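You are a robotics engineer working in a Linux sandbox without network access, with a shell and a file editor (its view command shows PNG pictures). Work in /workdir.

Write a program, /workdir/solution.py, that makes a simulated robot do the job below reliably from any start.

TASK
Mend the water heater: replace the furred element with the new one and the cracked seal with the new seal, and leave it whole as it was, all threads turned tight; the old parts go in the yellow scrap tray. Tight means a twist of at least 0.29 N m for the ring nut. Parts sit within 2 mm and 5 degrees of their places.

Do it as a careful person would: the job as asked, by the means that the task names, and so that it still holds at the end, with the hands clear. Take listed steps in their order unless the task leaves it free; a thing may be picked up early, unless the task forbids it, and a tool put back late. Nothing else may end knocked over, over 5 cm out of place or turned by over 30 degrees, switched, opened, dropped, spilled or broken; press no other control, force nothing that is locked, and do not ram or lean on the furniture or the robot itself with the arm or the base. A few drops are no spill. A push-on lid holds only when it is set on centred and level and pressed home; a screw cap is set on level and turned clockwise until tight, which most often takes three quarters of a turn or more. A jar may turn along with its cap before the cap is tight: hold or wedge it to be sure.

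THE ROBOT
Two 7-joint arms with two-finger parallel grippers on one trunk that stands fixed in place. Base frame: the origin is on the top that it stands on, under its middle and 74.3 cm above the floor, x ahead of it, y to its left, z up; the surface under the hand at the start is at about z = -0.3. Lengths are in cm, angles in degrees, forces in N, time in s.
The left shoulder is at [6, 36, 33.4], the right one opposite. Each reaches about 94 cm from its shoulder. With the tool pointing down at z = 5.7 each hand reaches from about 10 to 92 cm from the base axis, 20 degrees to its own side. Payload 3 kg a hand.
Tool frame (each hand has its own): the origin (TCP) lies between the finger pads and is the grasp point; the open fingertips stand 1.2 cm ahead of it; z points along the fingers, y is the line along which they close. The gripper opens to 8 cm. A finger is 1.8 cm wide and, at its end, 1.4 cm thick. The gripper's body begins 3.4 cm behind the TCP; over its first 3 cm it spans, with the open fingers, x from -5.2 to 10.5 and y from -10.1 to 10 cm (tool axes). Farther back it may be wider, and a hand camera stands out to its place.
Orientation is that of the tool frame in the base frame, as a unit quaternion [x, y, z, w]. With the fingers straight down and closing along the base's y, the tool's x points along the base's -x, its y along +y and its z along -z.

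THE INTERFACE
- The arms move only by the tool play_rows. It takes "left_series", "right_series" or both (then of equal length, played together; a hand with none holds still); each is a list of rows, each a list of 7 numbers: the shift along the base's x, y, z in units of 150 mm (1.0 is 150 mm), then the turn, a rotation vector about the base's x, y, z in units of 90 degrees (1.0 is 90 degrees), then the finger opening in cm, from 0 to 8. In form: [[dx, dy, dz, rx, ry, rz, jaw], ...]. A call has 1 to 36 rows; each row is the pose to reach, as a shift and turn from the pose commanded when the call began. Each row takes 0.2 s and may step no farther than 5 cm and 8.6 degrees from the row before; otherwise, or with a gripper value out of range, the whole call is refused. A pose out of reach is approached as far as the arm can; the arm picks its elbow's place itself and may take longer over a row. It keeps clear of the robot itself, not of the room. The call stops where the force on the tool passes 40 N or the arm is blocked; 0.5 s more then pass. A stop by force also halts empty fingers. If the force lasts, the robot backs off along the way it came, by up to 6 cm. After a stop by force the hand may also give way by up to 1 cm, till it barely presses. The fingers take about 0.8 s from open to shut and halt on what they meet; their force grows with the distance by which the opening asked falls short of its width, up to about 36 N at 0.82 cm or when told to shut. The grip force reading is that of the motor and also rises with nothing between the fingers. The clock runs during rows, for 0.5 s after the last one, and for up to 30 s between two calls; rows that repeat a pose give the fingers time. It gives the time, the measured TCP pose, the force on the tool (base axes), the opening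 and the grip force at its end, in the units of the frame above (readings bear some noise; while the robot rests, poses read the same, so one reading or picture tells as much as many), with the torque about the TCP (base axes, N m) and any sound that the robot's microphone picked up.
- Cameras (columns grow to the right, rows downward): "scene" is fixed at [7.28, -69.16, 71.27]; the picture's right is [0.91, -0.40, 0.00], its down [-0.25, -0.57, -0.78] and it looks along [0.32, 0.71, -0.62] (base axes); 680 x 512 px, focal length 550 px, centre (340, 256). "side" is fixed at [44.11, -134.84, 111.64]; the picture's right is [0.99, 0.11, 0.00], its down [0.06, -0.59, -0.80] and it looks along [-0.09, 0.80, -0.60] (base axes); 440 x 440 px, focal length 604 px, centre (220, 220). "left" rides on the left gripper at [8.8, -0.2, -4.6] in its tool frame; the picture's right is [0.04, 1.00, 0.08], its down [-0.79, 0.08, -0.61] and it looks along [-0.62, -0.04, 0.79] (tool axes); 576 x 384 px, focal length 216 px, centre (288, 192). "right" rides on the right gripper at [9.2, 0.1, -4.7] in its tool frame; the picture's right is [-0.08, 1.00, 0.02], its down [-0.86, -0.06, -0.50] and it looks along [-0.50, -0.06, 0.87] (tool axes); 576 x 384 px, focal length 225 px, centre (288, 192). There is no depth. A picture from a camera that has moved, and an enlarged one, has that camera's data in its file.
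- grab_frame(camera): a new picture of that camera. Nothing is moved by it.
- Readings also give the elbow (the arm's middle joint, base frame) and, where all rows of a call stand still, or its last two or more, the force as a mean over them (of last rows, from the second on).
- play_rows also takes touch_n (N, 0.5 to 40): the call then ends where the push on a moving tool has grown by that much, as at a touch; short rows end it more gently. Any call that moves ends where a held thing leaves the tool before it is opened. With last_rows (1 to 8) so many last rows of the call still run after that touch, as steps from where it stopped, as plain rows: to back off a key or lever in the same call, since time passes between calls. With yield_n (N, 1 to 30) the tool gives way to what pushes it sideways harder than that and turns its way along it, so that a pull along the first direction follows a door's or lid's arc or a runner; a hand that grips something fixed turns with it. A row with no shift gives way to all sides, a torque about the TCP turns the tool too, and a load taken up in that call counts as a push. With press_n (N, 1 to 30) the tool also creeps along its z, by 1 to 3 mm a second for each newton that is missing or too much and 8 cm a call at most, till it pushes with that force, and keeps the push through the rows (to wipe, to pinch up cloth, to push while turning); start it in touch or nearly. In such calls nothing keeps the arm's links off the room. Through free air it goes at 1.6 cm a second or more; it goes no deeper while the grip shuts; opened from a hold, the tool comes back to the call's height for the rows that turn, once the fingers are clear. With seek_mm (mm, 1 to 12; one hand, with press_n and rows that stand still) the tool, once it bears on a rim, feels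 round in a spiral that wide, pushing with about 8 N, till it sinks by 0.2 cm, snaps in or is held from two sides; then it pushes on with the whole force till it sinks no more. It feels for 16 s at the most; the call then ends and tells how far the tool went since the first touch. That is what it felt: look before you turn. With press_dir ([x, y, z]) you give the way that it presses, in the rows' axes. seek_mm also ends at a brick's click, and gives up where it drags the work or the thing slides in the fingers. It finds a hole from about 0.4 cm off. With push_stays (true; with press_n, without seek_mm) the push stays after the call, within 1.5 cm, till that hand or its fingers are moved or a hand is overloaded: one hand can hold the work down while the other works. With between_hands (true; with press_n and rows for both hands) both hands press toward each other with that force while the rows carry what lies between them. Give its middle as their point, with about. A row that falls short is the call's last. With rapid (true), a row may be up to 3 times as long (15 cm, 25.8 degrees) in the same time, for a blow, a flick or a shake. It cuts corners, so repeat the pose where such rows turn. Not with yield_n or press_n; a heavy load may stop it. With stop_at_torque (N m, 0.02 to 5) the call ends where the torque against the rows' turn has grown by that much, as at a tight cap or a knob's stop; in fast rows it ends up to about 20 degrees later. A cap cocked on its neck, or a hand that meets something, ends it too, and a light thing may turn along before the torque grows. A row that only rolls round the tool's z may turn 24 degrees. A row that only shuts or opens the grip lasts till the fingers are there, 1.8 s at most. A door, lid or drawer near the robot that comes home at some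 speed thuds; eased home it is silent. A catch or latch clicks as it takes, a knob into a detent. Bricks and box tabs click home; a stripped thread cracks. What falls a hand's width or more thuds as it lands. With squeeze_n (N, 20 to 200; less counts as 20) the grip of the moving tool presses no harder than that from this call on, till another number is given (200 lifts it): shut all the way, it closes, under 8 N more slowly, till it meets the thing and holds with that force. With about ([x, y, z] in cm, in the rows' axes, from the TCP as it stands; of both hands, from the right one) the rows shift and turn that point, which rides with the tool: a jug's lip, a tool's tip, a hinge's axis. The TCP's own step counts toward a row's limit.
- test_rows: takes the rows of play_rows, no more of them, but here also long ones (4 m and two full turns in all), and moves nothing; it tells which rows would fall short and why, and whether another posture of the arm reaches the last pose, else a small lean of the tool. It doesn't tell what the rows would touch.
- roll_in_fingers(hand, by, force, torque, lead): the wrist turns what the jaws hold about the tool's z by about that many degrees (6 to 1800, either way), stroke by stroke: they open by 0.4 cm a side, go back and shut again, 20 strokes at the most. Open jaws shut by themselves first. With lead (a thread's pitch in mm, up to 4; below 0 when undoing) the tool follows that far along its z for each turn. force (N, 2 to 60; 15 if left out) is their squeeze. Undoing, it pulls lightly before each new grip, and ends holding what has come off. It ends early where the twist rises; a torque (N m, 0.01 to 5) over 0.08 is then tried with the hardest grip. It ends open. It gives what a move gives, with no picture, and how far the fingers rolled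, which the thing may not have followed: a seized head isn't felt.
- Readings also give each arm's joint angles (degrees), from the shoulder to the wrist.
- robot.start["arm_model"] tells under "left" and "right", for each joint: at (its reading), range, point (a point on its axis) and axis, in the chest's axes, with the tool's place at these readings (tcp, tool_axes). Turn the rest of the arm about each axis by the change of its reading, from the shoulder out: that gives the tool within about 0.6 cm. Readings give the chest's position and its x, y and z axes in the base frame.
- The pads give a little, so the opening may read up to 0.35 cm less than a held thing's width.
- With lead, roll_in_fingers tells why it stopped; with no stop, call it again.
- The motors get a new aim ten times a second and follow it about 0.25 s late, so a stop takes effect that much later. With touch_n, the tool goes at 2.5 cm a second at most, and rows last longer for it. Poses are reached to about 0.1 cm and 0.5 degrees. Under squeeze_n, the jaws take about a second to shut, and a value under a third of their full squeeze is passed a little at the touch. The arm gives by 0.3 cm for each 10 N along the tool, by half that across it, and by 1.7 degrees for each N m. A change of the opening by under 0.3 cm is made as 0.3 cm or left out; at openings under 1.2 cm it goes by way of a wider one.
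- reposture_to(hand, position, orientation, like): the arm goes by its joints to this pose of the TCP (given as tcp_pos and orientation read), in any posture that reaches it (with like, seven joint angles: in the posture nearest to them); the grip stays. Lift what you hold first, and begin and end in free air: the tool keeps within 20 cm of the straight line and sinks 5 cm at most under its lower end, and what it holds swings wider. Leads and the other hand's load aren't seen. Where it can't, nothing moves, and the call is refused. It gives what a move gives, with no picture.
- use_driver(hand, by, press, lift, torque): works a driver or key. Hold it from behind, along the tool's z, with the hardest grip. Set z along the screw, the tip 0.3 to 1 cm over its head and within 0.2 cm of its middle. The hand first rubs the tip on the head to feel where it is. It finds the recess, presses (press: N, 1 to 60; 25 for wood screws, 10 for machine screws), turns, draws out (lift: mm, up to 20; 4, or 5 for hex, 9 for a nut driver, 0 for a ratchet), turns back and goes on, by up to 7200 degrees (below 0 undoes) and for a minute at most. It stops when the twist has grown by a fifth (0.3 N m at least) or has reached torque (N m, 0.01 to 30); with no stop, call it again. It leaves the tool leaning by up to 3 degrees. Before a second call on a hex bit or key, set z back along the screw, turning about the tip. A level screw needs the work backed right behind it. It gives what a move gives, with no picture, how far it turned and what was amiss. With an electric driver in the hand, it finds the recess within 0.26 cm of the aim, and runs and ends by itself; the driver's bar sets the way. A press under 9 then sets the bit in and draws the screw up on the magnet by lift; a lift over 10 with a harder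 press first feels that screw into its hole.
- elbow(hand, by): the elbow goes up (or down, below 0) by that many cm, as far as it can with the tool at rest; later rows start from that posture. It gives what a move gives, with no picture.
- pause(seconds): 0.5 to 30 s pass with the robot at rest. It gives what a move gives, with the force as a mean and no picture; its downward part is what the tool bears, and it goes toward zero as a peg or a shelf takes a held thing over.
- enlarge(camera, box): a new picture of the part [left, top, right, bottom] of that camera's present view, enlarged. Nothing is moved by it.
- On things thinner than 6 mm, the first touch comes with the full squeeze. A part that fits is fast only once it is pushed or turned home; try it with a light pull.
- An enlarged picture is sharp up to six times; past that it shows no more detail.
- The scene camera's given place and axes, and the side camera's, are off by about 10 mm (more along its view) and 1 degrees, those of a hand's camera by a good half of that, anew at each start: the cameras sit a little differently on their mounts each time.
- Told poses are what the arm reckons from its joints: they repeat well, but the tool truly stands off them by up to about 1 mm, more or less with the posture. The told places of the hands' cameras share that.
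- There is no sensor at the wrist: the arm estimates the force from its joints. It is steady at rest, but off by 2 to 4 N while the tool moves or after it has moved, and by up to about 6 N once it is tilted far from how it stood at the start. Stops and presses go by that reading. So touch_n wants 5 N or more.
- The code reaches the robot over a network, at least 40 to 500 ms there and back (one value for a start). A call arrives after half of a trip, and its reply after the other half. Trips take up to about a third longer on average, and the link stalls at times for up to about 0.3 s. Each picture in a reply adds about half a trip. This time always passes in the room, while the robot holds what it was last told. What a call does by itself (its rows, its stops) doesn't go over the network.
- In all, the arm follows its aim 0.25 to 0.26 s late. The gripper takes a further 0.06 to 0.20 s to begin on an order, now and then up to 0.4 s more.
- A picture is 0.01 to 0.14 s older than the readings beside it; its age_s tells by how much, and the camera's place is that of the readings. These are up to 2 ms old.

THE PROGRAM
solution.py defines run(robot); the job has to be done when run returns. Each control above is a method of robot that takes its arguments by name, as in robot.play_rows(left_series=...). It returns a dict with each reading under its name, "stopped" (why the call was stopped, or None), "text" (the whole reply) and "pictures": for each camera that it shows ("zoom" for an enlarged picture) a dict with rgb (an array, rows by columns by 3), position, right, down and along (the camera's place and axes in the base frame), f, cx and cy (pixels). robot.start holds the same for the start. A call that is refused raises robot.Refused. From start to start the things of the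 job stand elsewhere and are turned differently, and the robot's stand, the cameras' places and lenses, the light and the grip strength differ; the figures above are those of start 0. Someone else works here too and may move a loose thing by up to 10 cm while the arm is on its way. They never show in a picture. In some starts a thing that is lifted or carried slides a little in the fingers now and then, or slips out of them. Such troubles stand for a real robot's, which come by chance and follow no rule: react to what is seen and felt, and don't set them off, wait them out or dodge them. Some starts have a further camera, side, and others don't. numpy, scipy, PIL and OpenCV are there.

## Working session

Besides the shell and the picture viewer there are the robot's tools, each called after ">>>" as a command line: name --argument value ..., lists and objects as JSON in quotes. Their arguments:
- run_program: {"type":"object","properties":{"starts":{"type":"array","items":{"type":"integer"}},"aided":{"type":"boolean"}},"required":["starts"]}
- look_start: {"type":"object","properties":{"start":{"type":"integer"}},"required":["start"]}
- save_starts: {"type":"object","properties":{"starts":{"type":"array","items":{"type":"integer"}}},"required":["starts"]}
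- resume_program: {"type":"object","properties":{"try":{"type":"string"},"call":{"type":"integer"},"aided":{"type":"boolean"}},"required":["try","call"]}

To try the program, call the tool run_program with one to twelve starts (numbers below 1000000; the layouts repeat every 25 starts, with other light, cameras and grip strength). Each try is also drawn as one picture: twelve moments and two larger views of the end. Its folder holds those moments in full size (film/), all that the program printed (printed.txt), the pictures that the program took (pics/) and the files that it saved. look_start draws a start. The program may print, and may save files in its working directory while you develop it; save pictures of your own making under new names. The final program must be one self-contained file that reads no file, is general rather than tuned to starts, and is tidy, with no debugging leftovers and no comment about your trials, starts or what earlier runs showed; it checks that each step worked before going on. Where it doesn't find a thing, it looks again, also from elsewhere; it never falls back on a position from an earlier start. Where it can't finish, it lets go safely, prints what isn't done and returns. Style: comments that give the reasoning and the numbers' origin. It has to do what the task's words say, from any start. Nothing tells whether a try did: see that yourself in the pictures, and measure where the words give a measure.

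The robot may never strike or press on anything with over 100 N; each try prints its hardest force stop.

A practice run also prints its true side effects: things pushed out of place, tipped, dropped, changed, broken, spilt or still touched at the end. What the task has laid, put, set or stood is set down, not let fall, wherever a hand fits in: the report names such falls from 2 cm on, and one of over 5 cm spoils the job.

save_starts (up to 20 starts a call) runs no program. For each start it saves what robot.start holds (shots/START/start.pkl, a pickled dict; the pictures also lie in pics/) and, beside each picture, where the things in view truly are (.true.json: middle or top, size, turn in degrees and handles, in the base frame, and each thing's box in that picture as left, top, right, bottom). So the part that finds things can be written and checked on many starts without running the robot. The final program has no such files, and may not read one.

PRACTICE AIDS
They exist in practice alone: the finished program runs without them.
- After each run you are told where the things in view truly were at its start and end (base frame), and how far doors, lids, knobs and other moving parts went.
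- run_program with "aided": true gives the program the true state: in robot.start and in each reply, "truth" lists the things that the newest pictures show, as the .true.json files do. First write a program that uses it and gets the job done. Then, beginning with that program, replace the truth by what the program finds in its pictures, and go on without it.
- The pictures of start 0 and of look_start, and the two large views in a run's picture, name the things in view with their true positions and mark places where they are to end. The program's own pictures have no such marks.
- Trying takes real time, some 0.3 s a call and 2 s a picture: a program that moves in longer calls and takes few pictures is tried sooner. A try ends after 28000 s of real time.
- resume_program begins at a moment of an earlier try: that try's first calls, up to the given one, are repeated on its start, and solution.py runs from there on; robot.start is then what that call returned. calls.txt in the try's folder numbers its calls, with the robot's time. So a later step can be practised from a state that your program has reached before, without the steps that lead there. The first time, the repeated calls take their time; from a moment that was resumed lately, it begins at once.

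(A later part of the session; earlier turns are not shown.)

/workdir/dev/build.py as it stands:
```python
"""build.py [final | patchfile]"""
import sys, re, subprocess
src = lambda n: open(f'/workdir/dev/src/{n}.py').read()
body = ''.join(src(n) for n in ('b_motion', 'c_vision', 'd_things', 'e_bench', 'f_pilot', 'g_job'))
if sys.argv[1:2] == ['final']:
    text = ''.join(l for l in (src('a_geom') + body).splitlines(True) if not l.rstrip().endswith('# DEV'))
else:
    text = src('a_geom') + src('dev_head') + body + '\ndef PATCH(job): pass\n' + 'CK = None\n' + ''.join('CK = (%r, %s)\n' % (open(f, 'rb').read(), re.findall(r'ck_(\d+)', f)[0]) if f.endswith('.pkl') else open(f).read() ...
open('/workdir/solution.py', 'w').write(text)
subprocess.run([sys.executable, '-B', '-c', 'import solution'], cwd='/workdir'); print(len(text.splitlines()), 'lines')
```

>>> run_program --starts '[336,337,338,339,340,341,342,343,344,345,346,347]' --aided true

```text
start 336: the program ran to its end; ended at 547 s after 284 calls; force stops 0; side effects: none; picture: runs/089_start336/film.png
truly, at the start (base frame, cm): new seal middle [26.2, -10.4, -0.5], turned -141.0 degrees; new element middle [29.2, -28.7, 4.8], turned 52.0 degrees; ring nut middle [36.6, -5.4, 10.5], turned -94.0 degrees; furred element middle [36.6, -5.4, 9.0], turned -94.0 degrees; yellow scrap tray top [31.1, 18.0, -0.5], turned -97.0 degrees; leaflet middle [61.7, 23.6, 12.0], turned -84.0 degrees; element stand middle [49.8, -12.4, 3.4], turned -137.0 degrees; yellow scrap tray middle [31.1, 18.0, 0.7], turned -97.0 degrees
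truly, at the end (base frame, cm): new seal middle [36.6, -5.3, 10.5], turned -85.0 degrees; new element middle [36.7, -5.4, 9.0], turned 86.0 degrees; ring nut middle [36.6, -5.4, 10.4], turned -127.0 degrees; furred element middle [34.2, 22.0, 5.2], turned -57.0 degrees; cracked seal middle [30.6, 13.7, -0.1], turned -98.0 degrees; yellow scrap tray top [31.1, 18.0, -0.5], turned -97.0 degrees
The heater is mended, and the old parts are in the tray.
[547 46] end elbow (37.12, 108.9) press None

start 337: the program ran to its end; ended at 693 s after 306 calls; force stops 0; side effects: none; picture: runs/089_start337/film.png
truly, at the start (base frame, cm): new seal middle [32.3, -26.8, 0.2], turned 15.0 degrees; new element middle [25.8, -14.3, 5.4], turned -24.0 degrees; ring nut middle [33.6, -1.5, 11.0], turned -91.0 degrees; furred element middle [33.6, -1.5, 9.6], turned -91.0 degrees; yellow scrap tray top [34.5, 16.4, 0.2], turned -85.0 degrees; leaflet middle [57.4, 18.6, 13.9], turned -91.0 degrees; element stand middle [48.4, -12.1, 4.0], turned -144.0 degrees
truly, at the end (base frame, cm): new seal middle [33.6, -1.4, 11.1], turned 52.0 degrees; new element middle [33.6, -1.5, 9.6], turned 88.0 degrees; ring nut middle [33.6, -1.5, 11.0], turned -162.0 degrees; furred element middle [39.9, 16.9, 5.9], turned -65.0 degrees; cracked seal middle [31.7, 20.2, 0.6], turned -64.0 degrees; yellow scrap tray top [34.5, 16.4, 0.2], turned -85.0 degrees
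The heater is mended, and the old parts are in the tray.
[693 45] end elbow (38.8, 359.6) press None

start 338: the program ran to its end; ended at 680 s after 344 calls; force stops 1, the hardest at 50 N; side effects: none; picture: runs/089_start338/film.png
truly, at the start (base frame, cm): new seal middle [19.1, -13.6, 0.2], turned 47.0 degrees; new element middle [17.9, -28.8, 5.9], turned -162.0 degrees; ring nut middle [33.4, -4.8, 12.0], turned -85.0 degrees; furred element middle [33.4, -4.8, 10.4], turned -85.0 degrees; yellow scrap tray top [21.8, 18.1, 0.1], turned -94.0 degrees; leaflet middle [52.2, 19.8, 14.0], turned -81.0 degrees; element stand middle [39.1, -21.0, 4.4], turned -3.0 degrees
truly, at the end (base frame, cm): new seal middle [33.4, -4.7, 12.0], turned 116.0 degrees; new element middle [33.4, -4.7, 10.4], turned -82.0 degrees; ring nut middle [33.4, -4.8, 11.9], turned 110.0 degrees; furred element middle [17.0, 14.1, 6.3], turned -34.0 degrees; cracked seal middle [26.8, 19.7, 0.6], turned 27.0 degrees; yellow scrap tray top [21.8, 18.1, 0.1], turned -94.0 degrees
The heater is mended, and the old parts are in the tray.
[680 51] end elbow (37.51, 363.3) press None

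start 339: the program ran to its end; ended at 662 s after 294 calls; force stops 0; side effects: none; picture: runs/089_start339/film.png
truly, at the start (base frame, cm): new seal middle [31.1, -23.4, 0.4], turned -143.0 degrees; new element middle [48.7, -11.5, 6.0], turned -179.0 degrees; ring nut middle [35.0, -6.9, 12.0], turned -94.0 degrees; furred element middle [35.0, -6.9, 10.5], turned -94.0 degrees; yellow scrap tray top [35.3, 17.1, 0.3], turned -90.0 degrees; leaflet middle [60.7, 22.6, 14.2], turned -97.0 degrees; element stand middle [42.1, -31.9, 4.5], turned -75.0 degrees; yellow scrap tray middle [35.3, 17.1, 1.4], turned -90.0 degrees
truly, at the end (base frame, cm): new seal middle [35.0, -6.9, 12.1], turned -89.0 degrees; new element middle [34.9, -6.9, 10.5], turned 85.0 degrees; ring nut middle [35.0, -6.9, 11.9], turned 41.0 degrees; furred element middle [30.4, 14.7, 6.4], turned -49.0 degrees; cracked seal middle [40.4, 17.0, 0.8], turned -50.0 degrees; yellow scrap tray top [35.3, 17.1, 0.3], turned -90.0 degrees
The heater is mended, and the old parts are in the tray.
[662 51] end elbow (36.22, 658.4) press None

start 340: the program ran to its end; ended at 571 s after 302 calls; force stops 0; side effects: none; picture: runs/089_start340/film.png
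truly, at the start (base frame, cm): new seal middle [23.2, 8.3, -0.4], turned 57.0 degrees; new element middle [55.6, -23.3, 5.0], turned 136.0 degrees; ring nut middle [36.1, 0.6, 10.8], turned -94.0 degrees; furred element middle [36.1, 0.6, 9.3], turned -94.0 degrees; yellow scrap tray top [30.9, 22.6, -0.5], turned -94.0 degrees; leaflet middle [58.7, 29.0, 11.5], turned -91.0 degrees
truly, at the end (base frame, cm): new seal middle [36.0, 0.6, 10.9], turned 74.0 degrees; new element middle [36.1, 0.7, 9.3], turned -94.0 degrees; ring nut middle [36.1, 0.6, 10.8], turned -39.0 degrees; furred element middle [26.4, 24.8, 5.4], turned -53.0 degrees; cracked seal middle [36.2, 24.2, 0.0], turned -14.0 degrees; yellow scrap tray top [30.9, 22.6, -0.5], turned -94.0 degrees
The heater is mended, and the old parts are in the tray.
[571 43] end elbow (36.61, 258.4) press None

start 341: the program ran to its end; ended at 678 s after 301 calls; force stops 0; side effects: none; picture: runs/089_start341/film.png
truly, at the start (base frame, cm): new seal middle [27.9, -8.5, -0.1], turned 64.0 degrees; new element middle [47.1, -15.1, 5.5], turned -144.0 degrees; ring nut middle [35.9, 0.0, 11.4], turned -96.0 degrees; furred element middle [35.9, 0.0, 9.9], turned -96.0 degrees; yellow scrap tray top [34.2, 18.4, -0.2], turned -93.0 degrees; leaflet middle [63.3, 22.2, 12.5], turned -99.0 degrees; yellow scrap tray middle [34.2, 18.4, 0.8], turned -93.0 degrees; element stand middle [34.7, -22.2, 4.0], turned -54.0 degrees
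truly, at the end (base frame, cm): new seal middle [36.0, 0.0, 11.4], turned 116.0 degrees; new element middle [35.9, 0.0, 9.9], turned -99.0 degrees; ring nut middle [35.9, 0.0, 11.3], turned 94.0 degrees; furred element middle [34.5, 23.0, 5.8], turned -73.0 degrees; cracked seal middle [33.9, 13.5, 0.3], turned -113.0 degrees; yellow scrap tray top [34.2, 18.4, -0.2], turned -93.0 degrees
The heater is mended, and the old parts are in the tray.
[678 56] end elbow (37.01, 678.0) press None

start 342: the program ran to its end; ended at 681 s after 355 calls; force stops 1, the hardest at 40 N; side effects: none; picture: runs/089_start342/film.png
truly, at the start (base frame, cm): new seal middle [19.9, -12.7, 0.0], turned 46.0 degrees; new element middle [47.8, -14.9, 5.6], turned -89.0 degrees; ring nut middle [30.3, -1.7, 11.7], turned -96.0 degrees; furred element middle [30.3, -1.7, 10.2], turned -96.0 degrees; yellow scrap tray top [28.2, 17.0, -0.1], turned -84.0 degrees; leaflet middle [56.3, 31.3, 12.5], turned -99.0 degrees; element stand middle [39.3, -20.8, 4.1], turned -102.0 degrees
truly, at the end (base frame, cm): new seal middle [30.3, -1.7, 11.7], turned 99.0 degrees; new element middle [30.3, -1.7, 10.2], turned -96.0 degrees; ring nut middle [30.3, -1.7, 11.6], turned 158.0 degrees; furred element middle [22.6, 16.5, 6.1], turned -64.0 degrees; cracked seal middle [31.7, 21.6, 0.4], turned 35.0 degrees; yellow scrap tray top [28.2, 17.0, -0.1], turned -84.0 degrees
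Trying again to fit the new element: stopped in row 5 (right hand): the held thing left the tool.
The heater is mended, and the old parts are in the tray.
[681 74] end elbow (36.93, 468.9) press None

start 343: the program ran to its end; ended at 1000 s after 479 calls; force stops 1, the hardest at 40 N; side effects: none; picture: runs/089_start343/film.png
truly, at the start (base frame, cm): new seal middle [17.6, -18.4, -0.1], turned 79.0 degrees; new element middle [47.5, 2.7, 5.5], turned -148.0 degrees; ring nut middle [36.1, 7.1, 11.5], turned -83.0 degrees; furred element middle [36.1, 7.1, 10.0], turned -83.0 degrees; yellow scrap tray top [30.0, 28.2, -0.2], turned -91.0 degrees; leaflet middle [60.4, 35.0, 13.3], turned -84.0 degrees; element stand middle [45.2, -8.5, 4.0], turned -126.0 degrees; yellow scrap tray middle [30.0, 28.2, 1.0], turned -91.0 degrees
truly, at the end (base frame, cm): new seal middle [36.1, 7.0, 11.6], turned -158.0 degrees; new element middle [36.1, 7.1, 10.0], turned -82.0 degrees; ring nut middle [36.1, 7.1, 11.5], turned 9.0 degrees; furred element middle [35.8, 28.2, 5.9], turned -71.0 degrees; cracked seal middle [27.4, 26.0, 0.3], turned -151.0 degrees; yellow scrap tray top [30.0, 28.2, -0.2], turned -91.0 degrees
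Trying again to fit the new element: stopped in row 5 (right hand): the held thing left the tool.
Trying again to screw the ring nut on tight: the ring nut is not where it was.
Trying again to screw the ring nut on tight: stopped in row 11 (right hand): the held thing left the tool.
The heater is mended, and the old parts are in the tray.
[1000 110] end elbow (37.79, 377.6) press None

start 344: the program ran to its end; ended at 734 s after 377 calls; force stops 0; side effects: none; picture: runs/089_start344/film.png
truly, at the start (base frame, cm): new seal middle [16.1, -20.5, -0.1], turned 161.0 degrees; new element middle [43.6, -19.6, 1.7], turned -141.0 degrees; ring nut middle [26.8, -9.5, 11.9], turned -95.0 degrees; furred element middle [26.8, -9.5, 10.4], turned -95.0 degrees; yellow scrap tray top [24.5, 19.4, -0.2], turned -111.0 degrees; leaflet middle [50.9, 24.4, 12.9], turned -94.0 degrees; element stand middle [27.1, -30.6, 4.2], turned -18.0 degrees; yellow scrap tray middle [24.5, 19.4, 0.9], turned -111.0 degrees
truly, at the end (base frame, cm): new seal middle [26.9, -9.6, 12.0], turned 58.0 degrees; new element middle [26.8, -9.5, 10.4], turned -94.0 degrees; ring nut middle [26.8, -9.5, 11.9], turned -150.0 degrees; furred element middle [31.2, 21.4, 6.1], turned -10.0 degrees; cracked seal middle [18.4, 17.4, 0.3], turned -90.0 degrees; yellow scrap tray top [24.5, 19.4, -0.2], turned -111.0 degrees
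Trying again to fit the new seal: the new seal lies otherwise than the grip was chosen for.
The heater is mended, and the old parts are in the tray.
[734 84] end elbow (38.39, 400.5) press None

start 345: the program ran to its end; ended at 629 s after 334 calls; force stops 0; side effects: none; picture: runs/089_start345/film.png
truly, at the start (base frame, cm): new seal middle [25.2, -1.9, 0.3], turned -100.0 degrees; new element middle [24.7, -22.1, 5.5], turned -125.0 degrees; ring nut middle [32.4, 0.1, 11.0], turned -90.0 degrees; furred element middle [32.4, 0.1, 9.6], turned -90.0 degrees; yellow scrap tray top [27.3, 19.0, 0.2], turned -92.0 degrees; leaflet middle [58.5, 28.8, 13.8], turned -88.0 degrees; element stand middle [45.5, -7.7, 4.1], turned -82.0 degrees; yellow scrap tray middle [27.3, 19.0, 1.3], turned -92.0 degrees
truly, at the end (base frame, cm): new seal middle [32.3, 0.1, 11.1], turned 175.0 degrees; new element middle [32.3, 0.1, 9.6], turned -92.0 degrees; ring nut middle [32.4, 0.1, 11.0], turned -44.0 degrees; furred element middle [21.7, 19.0, 5.9], turned -52.0 degrees; cracked seal middle [33.4, 20.7, 0.7], turned -51.0 degrees; yellow scrap tray top [27.3, 19.0, 0.2], turned -92.0 degrees
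The heater is mended, and the old parts are in the tray.
[628 53] end elbow (37.19, 395.3) press None

start 346: the program ran to its end; ended at 556 s after 302 calls; force stops 1, the hardest at 40 N; side effects: none; picture: runs/089_start346/film.png
truly, at the start (base frame, cm): new seal middle [16.7, 4.2, 0.4], turned 32.0 degrees; new element middle [30.6, 12.1, 6.9], turned 15.0 degrees; ring nut middle [32.6, 4.9, 12.2], turned -94.0 degrees; furred element middle [32.6, 4.9, 10.6], turned -94.0 degrees; yellow scrap tray top [23.9, 27.5, 0.3], turned -102.0 degrees
truly, at the end (base frame, cm): new seal middle [32.7, 5.0, 12.2], turned -33.0 degrees; new element middle [32.6, 4.9, 10.6], turned -93.0 degrees; ring nut middle [32.6, 4.9, 12.1], turned -71.0 degrees; furred element middle [29.4, 28.3, 6.5], turned -62.0 degrees; cracked seal middle [21.9, 30.0, 0.8], turned -78.0 degrees; yellow scrap tray top [23.9, 27.5, 0.3], turned -102.0 degrees
Trying again to screw the ring nut on tight: the hand met too much force.
The heater is mended, and the old parts are in the tray.
[556 46] end elbow (36.22, 3.0) press None

start 347: the program ran to its end; ended at 632 s after 296 calls; force stops 0; side effects: none; picture: runs/089_start347/film.png
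truly, at the start (base frame, cm): new seal middle [51.4, -7.0, -0.5], turned -24.0 degrees; new element middle [23.9, -11.5, 5.4], turned 127.0 degrees; ring nut middle [34.5, -1.8, 11.6], turned -84.0 degrees; furred element middle [34.5, -1.8, 10.0], turned -84.0 degrees; yellow scrap tray top [21.0, 16.1, -0.6], turned -101.0 degrees; leaflet middle [55.5, 26.6, 13.3], turned -76.0 degrees; element stand middle [33.5, -18.9, 3.8], turned -139.0 degrees
truly, at the end (base frame, cm): new seal middle [34.5, -1.9, 11.6], turned 118.0 degrees; new element middle [34.5, -1.9, 10.0], turned 96.0 degrees; ring nut middle [34.5, -1.8, 11.5], turned -101.0 degrees; furred element middle [15.9, 13.1, 5.8], turned -40.0 degrees; cracked seal middle [25.9, 17.0, -0.1], turned -8.0 degrees; yellow scrap tray top [21.0, 16.1, -0.6], turned -101.0 degrees
The heater is mended, and the old parts are in the tray.
[632 50] end elbow (37.0, 631.5) press None
```

```bash
cd /workdir; awk '/== screw/{f=1} f' runs/089_start346/log.txt | grep -v "straighten\|survey\|route" | cut -c1-165 | sed -n 1,60p
```

```text
[384 43] == screw the ring nut on tight call 216
[392 44]   go right [ 56.7 -19.    3.2] [45.0, array([0., 1., 0.])] cost 0.4 [3.3 0.  0. ]
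[394 44]   saw#49 ring nut  [ 56.63 -19.03  -0.09] lean 0.6 yaw 180.0 s 1.041 [0.97] ERR [ 0.04 -0.01 -0.06] tilt 0 dyaw -20.0
[396 44]   saw#50 ring nut  [ 56.61 -19.02  -0.06] lean 0.5 yaw 180.0 s 1.041 [0.96 0.96] ERR [ 0.02 -0.01 -0.03] tilt 0 dyaw -20.0
[398 44]       r [56.71, -19.04, 3.29] F [0.5, 1.3, -0.7] T 0.1 gap 7.33 0.0 [ 12  30   6 128  -8  22 -21] [6.0]   
[398 44]    lower False 0.05
[399 44]       r [56.74, -19.06, 3.3] F [1.1, 0.7, 1.4] T 0.1 gap 7.0 0.1 [ 12  30   6 128  -8  23 -21] [] the force on the tool   
Trying again to screw the ring nut on tight: the hand met too much force.
[406 44] == screw the ring nut on tight call 231
[415 45]   go right [ 56.6 -19.    3.2] [15.0, array([0., 1., 0.])] cost 3.8 [3.3 0.  0. ]
[417 45]   saw#52 ring nut  [ 56.7  -19.16  -0.08] lean 0.6 yaw 180.0 s 1.041 [0.93] ERR [ 0.02 -0.06 -0.05] tilt 0 dyaw -22.0
[418 45]   saw#53 ring nut  [ 56.69 -19.14  -0.06] lean 0.6 yaw 180.0 s 1.041 [0.93 0.96] ERR [ 0.01 -0.04 -0.03] tilt 0 dyaw -22.0
[421 45]       r [56.74, -19.11, 3.24] F [0.3, 0.7, 0.2] T 0.05 gap 7.36 0.0 [ 11  30   7 128  -9  23  10] [6.0]   
[421 45]    lower False 0.01
[424 45]       r [56.74, -19.13, 5.21] F [-0.2, 1.2, -1.5] T 0.12 gap 6.01 28.3 [ 10  27   7 129  -9  25  10] [32]   
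[424 45]   saw#54 ring nut  [ 56.73 -19.14   1.89] lean 0.1 yaw 180.0 s 1.041 [0.94] ERR [ 0.03 -0.05  0.02] tilt 0 dyaw -22.0
[424 45]    in hand [-0.04  0.    0.01] [ 0.1 -0.5  0. ]
[438 45]   go right [32.6  4.9 15. ] [111.0, array([0., 1., 0.])] cost 0.0 None
[439 45]   saw#55 ring nut  [32.57  4.95 20.92] lean 0.3 yaw -84.0 s 1.041 [0.97] ERR [-0.02  0.05 -0.05] tilt 0 dyaw -22.0
[439 45]    in hand [-0.01  0.02  0.03] [-0.1  0.2 -0. ]
[440 45]   saw#56 ring nut  [32.68  4.94 18.7 ] lean 0.2 yaw -84.0 s 1.041 [0.97] ERR [-0.02  0.04 -0.07] tilt 0 dyaw -22.0
[440 45]    in hand [ 0.02 -0.02  0.  ] [ 0.  -0.1  0. ]
[446 45]       r [32.6, 4.88, 15.65] F [0.9, 1.8, 1.1] T 0.12 gap 6.01 27.8 [ 24   8  33 140  -9  34 -48] [6.0]   
[446 45]    lower False -0.01
[449 45]       r [32.61, 4.95, 14.76] F [1.7, 1.4, 1.1] T 0.11 gap 5.88 27.4 [ 24  10  32 140 -10  33 -46] [6.0] the force on the tool   
[449 45]    lower True -0.3
[464 45]       r [32.58, 4.94, 14.8] F [-2.3, 2.4, -0.6] T 0.07 gap 6.04 28.0 [ 36   8  20 140  -6  33  70] [0.35]   
[482 45]       r [32.52, 4.96, 14.66] F [-1.5, 0.6, -0.1] T 0.08 gap 5.98 27.5 [ 36   9  20 140  -6  32  69] [0.35]   
[501 45]       r [32.61, 4.94, 14.52] F [0.8, 2.0, 0.1] T 0.15 gap 5.94 28.4 [ 36   9  20 140  -6  32  70] [0.35]   
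[519 45]       r [32.56, 4.93, 14.28] F [0.8, -0.5, -0.5] T 0.08 gap 6.04 27.7 [ 38   9  19 140  -6  31  69] [0.35]   
[536 45]       r [32.6, 4.9, 14.27] F [0.9, 2.3, -0.1] T -0.04 gap 5.96 26.8 [ 26  10  30 140  -9  32 -28] [0.35] the torque grew by the  
[542 45]       r [32.61, 4.95, 14.17] F [-0.2, 1.2, 0.2] T 0.2 gap 5.94 27.7 [ 26  10  30 139 -10  32 -26] [0.45] the torque grew by the  
[547 45]       r [32.61, 4.92, 14.14] F [0.2, 1.9, -1.0] T -0.08 gap 5.96 27.7 [ 26  10  30 140 -10  32 -26] [0.45] the torque grew by the  
[550 46]   saw#57 ring nut  [32.67  4.91 10.5 ] lean 0.8 yaw -3.8 s 1.041 [0.96] ERR [0.06 0.02 0.03] tilt 0 dyaw -22.8
[550 46]   seat ring nut [ 0.02 -0.01 -0.11] lean 0.8 twist 0.0
[550 46] == see that the old parts are still in the tray call 298
The heater is mended, and the old parts are in the tray.
[556 46] end elbow (36.22, 3.0) press None
```

```bash
cd /workdir && python3 dev/build.py final && cp solution.py dev/final_v2.py && grep -n "DBG\|DEV\|CHECK\|SNAP\|LOG(\|STATE\|truth\|pickle\|open(" solution.py | head; awk 'length>120{print FILENAME": "FNR}' solution.py; grep -n -i "trial\|start [0-9]\|earlier\|runs\b" solution.py | cut -c1-150; python3 -m pyflakes solution.py 2>&1 | head; python3 -B -c "import solution; print('ok')"; grep -n "print(" solution.py | cut -c1-140
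```

```text
1767 lines
481:        """For each pixel a vector that tells how surely an edge runs within slack pixels (its length,
617:        def misses(trial):
618:            return np.concatenate([sight.misses(pose) for sight, pose in zip(sights, to_cameras(trial @ steps))])
870:        """Turns its pose about its axis till the y axis runs through the two pins."""
875:        numbers, shares = fit(pins, views, lambda trial: from_base @ nudged(frame, trial),
1596:            return False  # a false fit: the axis of a round part runs between the pads, or they could not hold it
python3.13: No module named pyflakes
ok
1416:            print('The heater is mended, and the old parts are in the tray.')
1418:            print(f'Stopped: {reason}. Not done: ' + '; '.join(name for name, _ in steps) + '.')
1429:                print(f'Trying again to {name}: {setback}.')
```

>>> run_program --starts '[400,401,402,403,404,405,406,407,408,409,410,411]' --aided false

```text
start 400: the program ran to its end; ended at 738 s after 368 calls; force stops 0; side effects: none; picture: runs/090_start400/film.png
truly, at the start (base frame, cm): new seal middle [21.3, -27.7, 0.1], turned -154.0 degrees; new element middle [24.3, -16.7, 5.7], turned 133.0 degrees; ring nut middle [34.1, 2.6, 11.6], turned -91.0 degrees; furred element middle [34.1, 2.6, 10.1], turned -91.0 degrees; yellow scrap tray top [28.9, 22.1, 0.1], turned -80.0 degrees; element stand middle [44.1, -21.8, 4.2], turned -4.0 degrees; leaflet middle [57.1, 29.3, 13.2], turned -84.0 degrees
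truly, at the end (base frame, cm): new seal middle [34.1, 2.5, 11.6], turned -162.0 degrees; new element middle [34.1, 2.6, 10.1], turned -92.0 degrees; ring nut middle [34.1, 2.6, 11.5], turned -145.0 degrees; furred element middle [24.1, 21.2, 6.0], turned -60.0 degrees; cracked seal middle [33.7, 25.0, 0.5], turned 0.0 degrees; yellow scrap tray top [28.9, 22.2, 0.1], turned -79.0 degrees
Trying again to fit the new element: stopped in row 11 (right hand): the held thing left the tool.
The heater is mended, and the old parts are in the tray.

start 401: the program ran to its end; ended at 676 s after 354 calls; force stops 0; side effects: none; picture: runs/090_start401/film.png
truly, at the start (base frame, cm): new seal middle [13.5, -6.8, 0.4], turned 48.0 degrees; new element middle [20.0, -21.5, 6.2], turned 8.0 degrees; ring nut middle [36.1, 6.6, 12.5], turned -93.0 degrees; furred element middle [36.1, 6.6, 10.9], turned -93.0 degrees; yellow scrap tray top [27.0, 28.3, 0.3], turned -78.0 degrees; leaflet middle [57.2, 28.9, 13.2], turned -96.0 degrees; element stand middle [39.5, -20.6, 4.7], turned -76.0 degrees; yellow scrap tray middle [27.0, 28.3, 1.5], turned -78.0 degrees
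truly, at the end (base frame, cm): new seal middle [36.2, 6.6, 12.5], turned -175.0 degrees; new element middle [36.1, 6.6, 10.9], turned -92.0 degrees; ring nut middle [36.1, 6.6, 12.4], turned -82.0 degrees; furred element middle [31.5, 31.2, 6.7], turned -59.0 degrees; cracked seal middle [27.7, 24.2, 0.8], turned -118.0 degrees; yellow scrap tray top [27.0, 28.3, 0.3], turned -78.0 degrees
The heater is mended, and the old parts are in the tray.

start 402: the program ran to its end; ended at 635 s after 291 calls; force stops 0; side effects: none; picture: runs/090_start402/film.png
truly, at the start (base frame, cm): new seal middle [26.9, -3.0, -0.1], turned -38.0 degrees; new element middle [17.7, 1.5, 5.5], turned -35.0 degrees; ring nut middle [33.7, 8.7, 11.5], turned -89.0 degrees; furred element middle [33.7, 8.7, 10.0], turned -89.0 degrees; yellow scrap tray top [25.8, 29.3, -0.2], turned -85.0 degrees; leaflet middle [55.5, 34.5, 12.3], turned -89.0 degrees; yellow scrap tray middle [25.8, 29.3, 1.0], turned -85.0 degrees; element stand middle [35.1, -18.3, 4.0], turned -52.0 degrees
truly, at the end (base frame, cm): new seal middle [33.7, 8.6, 11.5], turned -98.0 degrees; new element middle [33.8, 8.6, 9.9], turned -86.0 degrees; ring nut middle [33.7, 8.7, 11.4], turned 145.0 degrees; furred element middle [23.2, 26.5, 5.9], turned -45.0 degrees; cracked seal middle [30.9, 34.9, 0.3], turned -26.0 degrees; yellow scrap tray top [25.8, 29.3, -0.2], turned -85.0 degrees
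The heater is mended, and the old parts are in the tray.

start 403: the program ran to its end; ended at 707 s after 354 calls; force stops 0; side effects: none; picture: runs/090_start403/film.png
truly, at the start (base frame, cm): new seal middle [21.0, -6.0, -0.3], turned 63.0 degrees; new element middle [24.8, -36.5, 5.0], turned -159.0 degrees; ring nut middle [32.3, -11.0, 10.6], turned -94.0 degrees; furred element middle [32.3, -11.0, 9.2], turned -94.0 degrees; yellow scrap tray top [22.6, 15.8, -0.4], turned -69.0 degrees; leaflet middle [59.4, 20.7, 12.6], turned -91.0 degrees
truly, at the end (base frame, cm): new seal middle [32.4, -10.9, 10.6], turned -141.0 degrees; new element middle [32.4, -11.0, 9.2], turned -96.0 degrees; ring nut middle [32.3, -11.0, 10.5], turned 19.0 degrees; furred element middle [27.3, 19.7, 5.4], turned 12.0 degrees; cracked seal middle [18.5, 12.0, 0.1], turned -69.0 degrees; yellow scrap tray top [22.7, 15.8, -0.4], turned -69.0 degrees
Trying again to screw the ring nut on tight: the ring nut is not where it was.
The heater is mended, and the old parts are in the tray.

start 404: the program ran to its end; ended at 668 s after 333 calls; force stops 0; side effects: none; picture: runs/090_start404/film.png
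truly, at the start (base frame, cm): new seal middle [20.8, 4.9, 0.2], turned -166.0 degrees; new element middle [32.0, -28.8, 6.0], turned -151.0 degrees; ring nut middle [33.2, 2.8, 12.2], turned -95.0 degrees; furred element middle [33.2, 2.8, 10.6], turned -95.0 degrees; yellow scrap tray top [35.7, 22.7, 0.1], turned -96.0 degrees; leaflet middle [63.7, 34.0, 14.1], turned -95.0 degrees; yellow scrap tray middle [35.7, 22.7, 1.2], turned -96.0 degrees; element stand middle [34.6, -12.2, 4.4], turned -111.0 degrees
truly, at the end (base frame, cm): new seal middle [33.2, 2.9, 12.3], turned 169.0 degrees; new element middle [33.1, 2.9, 10.6], turned -95.0 degrees; ring nut middle [33.2, 2.8, 12.1], turned -123.0 degrees; furred element middle [31.4, 23.0, 6.4], turned -56.0 degrees; cracked seal middle [41.2, 26.3, 0.6], turned -16.0 degrees; yellow scrap tray top [35.7, 22.7, 0.1], turned -96.0 degrees
Trying again to take the ring nut off: stopped in row 4 (right hand): the held thing left the tool.
The heater is mended, and the old parts are in the tray.

start 405: the program ran to its end; ended at 652 s after 331 calls; force stops 0; side effects: none; picture: runs/090_start405/film.png
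truly, at the start (base frame, cm): new seal middle [28.6, -18.9, 0.1], turned 101.0 degrees; new element middle [25.9, -32.5, 5.9], turned 44.0 degrees; ring nut middle [36.1, -3.3, 12.1], turned -96.0 degrees; furred element middle [36.1, -3.3, 10.6], turned -96.0 degrees; yellow scrap tray top [42.2, 15.4, 0.0], turned -98.0 degrees; leaflet middle [65.4, 22.4, 13.7], turned -100.0 degrees; element stand middle [49.3, -23.0, 4.4], turned -99.0 degrees; yellow scrap tray middle [42.2, 15.4, 1.1], turned -98.0 degrees
truly, at the end (base frame, cm): new seal middle [36.1, -3.3, 12.2], turned 175.0 degrees; new element middle [36.1, -3.3, 10.6], turned 84.0 degrees; ring nut middle [36.1, -3.3, 12.1], turned -115.0 degrees; furred element middle [47.3, 18.7, 6.3], turned -79.0 degrees; cracked seal middle [38.2, 18.0, 0.5], turned -39.0 degrees; yellow scrap tray top [42.2, 15.4, 0.0], turned -98.0 degrees
The heater is mended, and the old parts are in the tray.

start 406: the program ran to its end; ended at 596 s after 309 calls; force stops 0; side effects: none; picture: runs/090_start406/film.png
truly, at the start (base frame, cm): new seal middle [21.3, -8.4, -0.2], turned 33.0 degrees; new element middle [19.6, -19.2, 5.3], turned -44.0 degrees; ring nut middle [35.1, -3.1, 11.0], turned -84.0 degrees; furred element middle [35.1, -3.1, 9.6], turned -84.0 degrees; yellow scrap tray top [17.5, 16.4, -0.2], turned -75.0 degrees; leaflet middle [56.7, 19.1, 12.6], turned -91.0 degrees; element stand middle [49.2, -13.2, 3.8], turned -128.0 degrees
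truly, at the end (base frame, cm): new seal middle [35.1, -3.1, 11.1], turned -144.0 degrees; new element middle [35.1, -3.1, 9.6], turned -86.0 degrees; ring nut middle [35.1, -3.1, 11.0], turned -96.0 degrees; furred element middle [14.1, 11.6, 5.7], turned -34.0 degrees; cracked seal middle [21.4, 19.4, 0.3], turned 24.0 degrees; yellow scrap tray top [17.5, 16.4, -0.2], turned -75.0 degrees
The heater is mended, and the old parts are in the tray.

start 407: the program ran to its end; ended at 696 s after 322 calls; force stops 1, the hardest at 42 N; side effects: none; picture: runs/090_start407/film.png
truly, at the start (base frame, cm): new seal middle [24.4, -16.9, -0.3], turned -119.0 degrees; new element middle [44.0, -16.5, 5.4], turned 46.0 degrees; ring nut middle [29.3, -3.9, 11.5], turned -95.0 degrees; furred element middle [29.3, -3.9, 9.9], turned -95.0 degrees; yellow scrap tray top [29.2, 22.0, -0.4], turned -94.0 degrees; leaflet middle [51.7, 21.5, 11.5], turned -90.0 degrees; element stand middle [37.1, -27.1, 3.8], turned -45.0 degrees
truly, at the end (base frame, cm): new seal middle [29.3, -3.9, 11.5], turned -43.0 degrees; new element middle [29.3, -3.9, 9.9], turned 84.0 degrees; ring nut middle [29.3, -3.9, 11.4], turned 40.0 degrees; furred element middle [29.7, 26.9, 5.8], turned -53.0 degrees; cracked seal middle [24.0, 17.8, 0.1], turned -153.0 degrees; yellow scrap tray top [29.2, 22.0, -0.4], turned -94.0 degrees
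Trying again to put the cracked seal in the tray: the hand met too much force.
Trying again to screw the ring nut on tight: stopped in row 14 (right hand): the held thing left the tool.
The heater is mended, and the old parts are in the tray.

start 408: the program ran to its end; ended at 604 s after 309 calls; force stops 0; side effects: none; picture: runs/090_start408/film.png
truly, at the start (base frame, cm): new seal middle [29.1, -18.0, 0.5], turned 108.0 degrees; new element middle [18.9, -4.5, 5.9], turned 65.0 degrees; ring nut middle [32.2, 0.2, 11.8], turned -83.0 degrees; furred element middle [32.2, 0.2, 10.3], turned -83.0 degrees; yellow scrap tray top [24.2, 17.2, 0.4], turned -77.0 degrees; leaflet middle [52.0, 35.8, 12.8], turned -91.0 degrees; element stand middle [49.4, -16.6, 4.5], turned -75.0 degrees
truly, at the end (base frame, cm): new element middle [32.2, 0.2, 10.3], turned 97.0 degrees; ring nut middle [32.2, 0.2, 11.7], turned -90.0 degrees; furred element middle [18.9, 16.0, 6.4], turned -37.0 degrees; cracked seal middle [29.3, 22.1, 0.9], turned -17.0 degrees; yellow scrap tray top [24.2, 17.3, 0.4], turned -77.0 degrees
The heater is mended, and the old parts are in the tray.

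start 409: the program ran to its end; ended at 751 s after 315 calls; force stops 0; side effects: none; picture: runs/090_start409/film.png
truly, at the start (base frame, cm): new seal middle [54.7, -8.6, 0.2], turned 173.0 degrees; new element middle [48.5, -21.2, 2.0], turned -121.0 degrees; ring nut middle [31.3, -7.5, 12.2], turned -84.0 degrees; furred element middle [31.3, -7.5, 10.7], turned -84.0 degrees; yellow scrap tray top [15.7, 17.4, 0.1], turned -86.0 degrees; leaflet middle [49.8, 29.8, 12.9], turned -93.0 degrees; element stand middle [31.3, -25.8, 4.4], turned -83.0 degrees
truly, at the end (base frame, cm): new seal middle [31.3, -7.5, 12.3], turned -118.0 degrees; new element middle [31.3, -7.5, 10.7], turned -83.0 degrees; ring nut middle [31.3, -7.5, 12.2], turned 155.0 degrees; furred element middle [20.7, 20.3, 6.4], turned -146.0 degrees; cracked seal middle [11.2, 12.6, 0.6], turned -134.0 degrees; yellow scrap tray top [15.7, 17.4, 0.1], turned -86.0 degrees
The heater is mended, and the old parts are in the tray.

start 410: the program ran to its end; ended at 640 s after 299 calls; force stops 0; side effects: none; picture: runs/090_start410/film.png
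truly, at the start (base frame, cm): new seal middle [28.4, -7.9, -0.1], turned -59.0 degrees; new element middle [52.1, -12.6, 5.6], turned 171.0 degrees; ring nut middle [32.5, 6.6, 11.7], turned -87.0 degrees; furred element middle [32.5, 6.6, 10.1], turned -87.0 degrees; yellow scrap tray top [30.5, 28.7, -0.2], turned -90.0 degrees; leaflet middle [52.2, 44.5, 12.8], turned -86.0 degrees; element stand middle [39.3, -14.4, 4.1], turned -140.0 degrees; yellow scrap tray middle [30.5, 28.7, 1.0], turned -90.0 degrees
truly, at the end (base frame, cm): new seal middle [32.5, 6.6, 11.7], turned -137.0 degrees; new element middle [32.5, 6.6, 10.1], turned -88.0 degrees; ring nut middle [32.5, 6.6, 11.6], turned 144.0 degrees; furred element middle [29.5, 33.8, 6.0], turned -60.0 degrees; cracked seal middle [31.9, 23.4, 0.3], turned -140.0 degrees; yellow scrap tray top [30.5, 28.7, -0.2], turned -90.0 degrees
The heater is mended, and the old parts are in the tray.

start 411: the program ran to its end; ended at 672 s after 285 calls; force stops 2, the hardest at 40 N; side effects: none; picture: runs/090_start411/film.png
truly, at the start (base frame, cm): new seal middle [26.2, -10.4, -0.5], turned -141.0 degrees; new element middle [29.2, -28.7, 4.8], turned 52.0 degrees; ring nut middle [36.6, -5.4, 10.5], turned -94.0 degrees; furred element middle [36.6, -5.4, 9.0], turned -94.0 degrees; yellow scrap tray top [31.1, 18.0, -0.5], turned -97.0 degrees; leaflet middle [61.7, 23.6, 12.0], turned -84.0 degrees; element stand middle [49.8, -12.4, 3.4], turned -137.0 degrees
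truly, at the end (base frame, cm): new seal middle [36.7, -5.3, 10.5], turned -87.0 degrees; new element middle [36.6, -5.3, 9.0], turned 86.0 degrees; ring nut middle [36.6, -5.4, 10.4], turned -126.0 degrees; furred element middle [36.4, 21.5, 5.2], turned -57.0 degrees; cracked seal middle [26.8, 18.7, -0.1], turned -37.0 degrees; yellow scrap tray top [31.1, 18.0, -0.5], turned -97.0 degrees
The heater is mended, and the old parts are in the tray.
```

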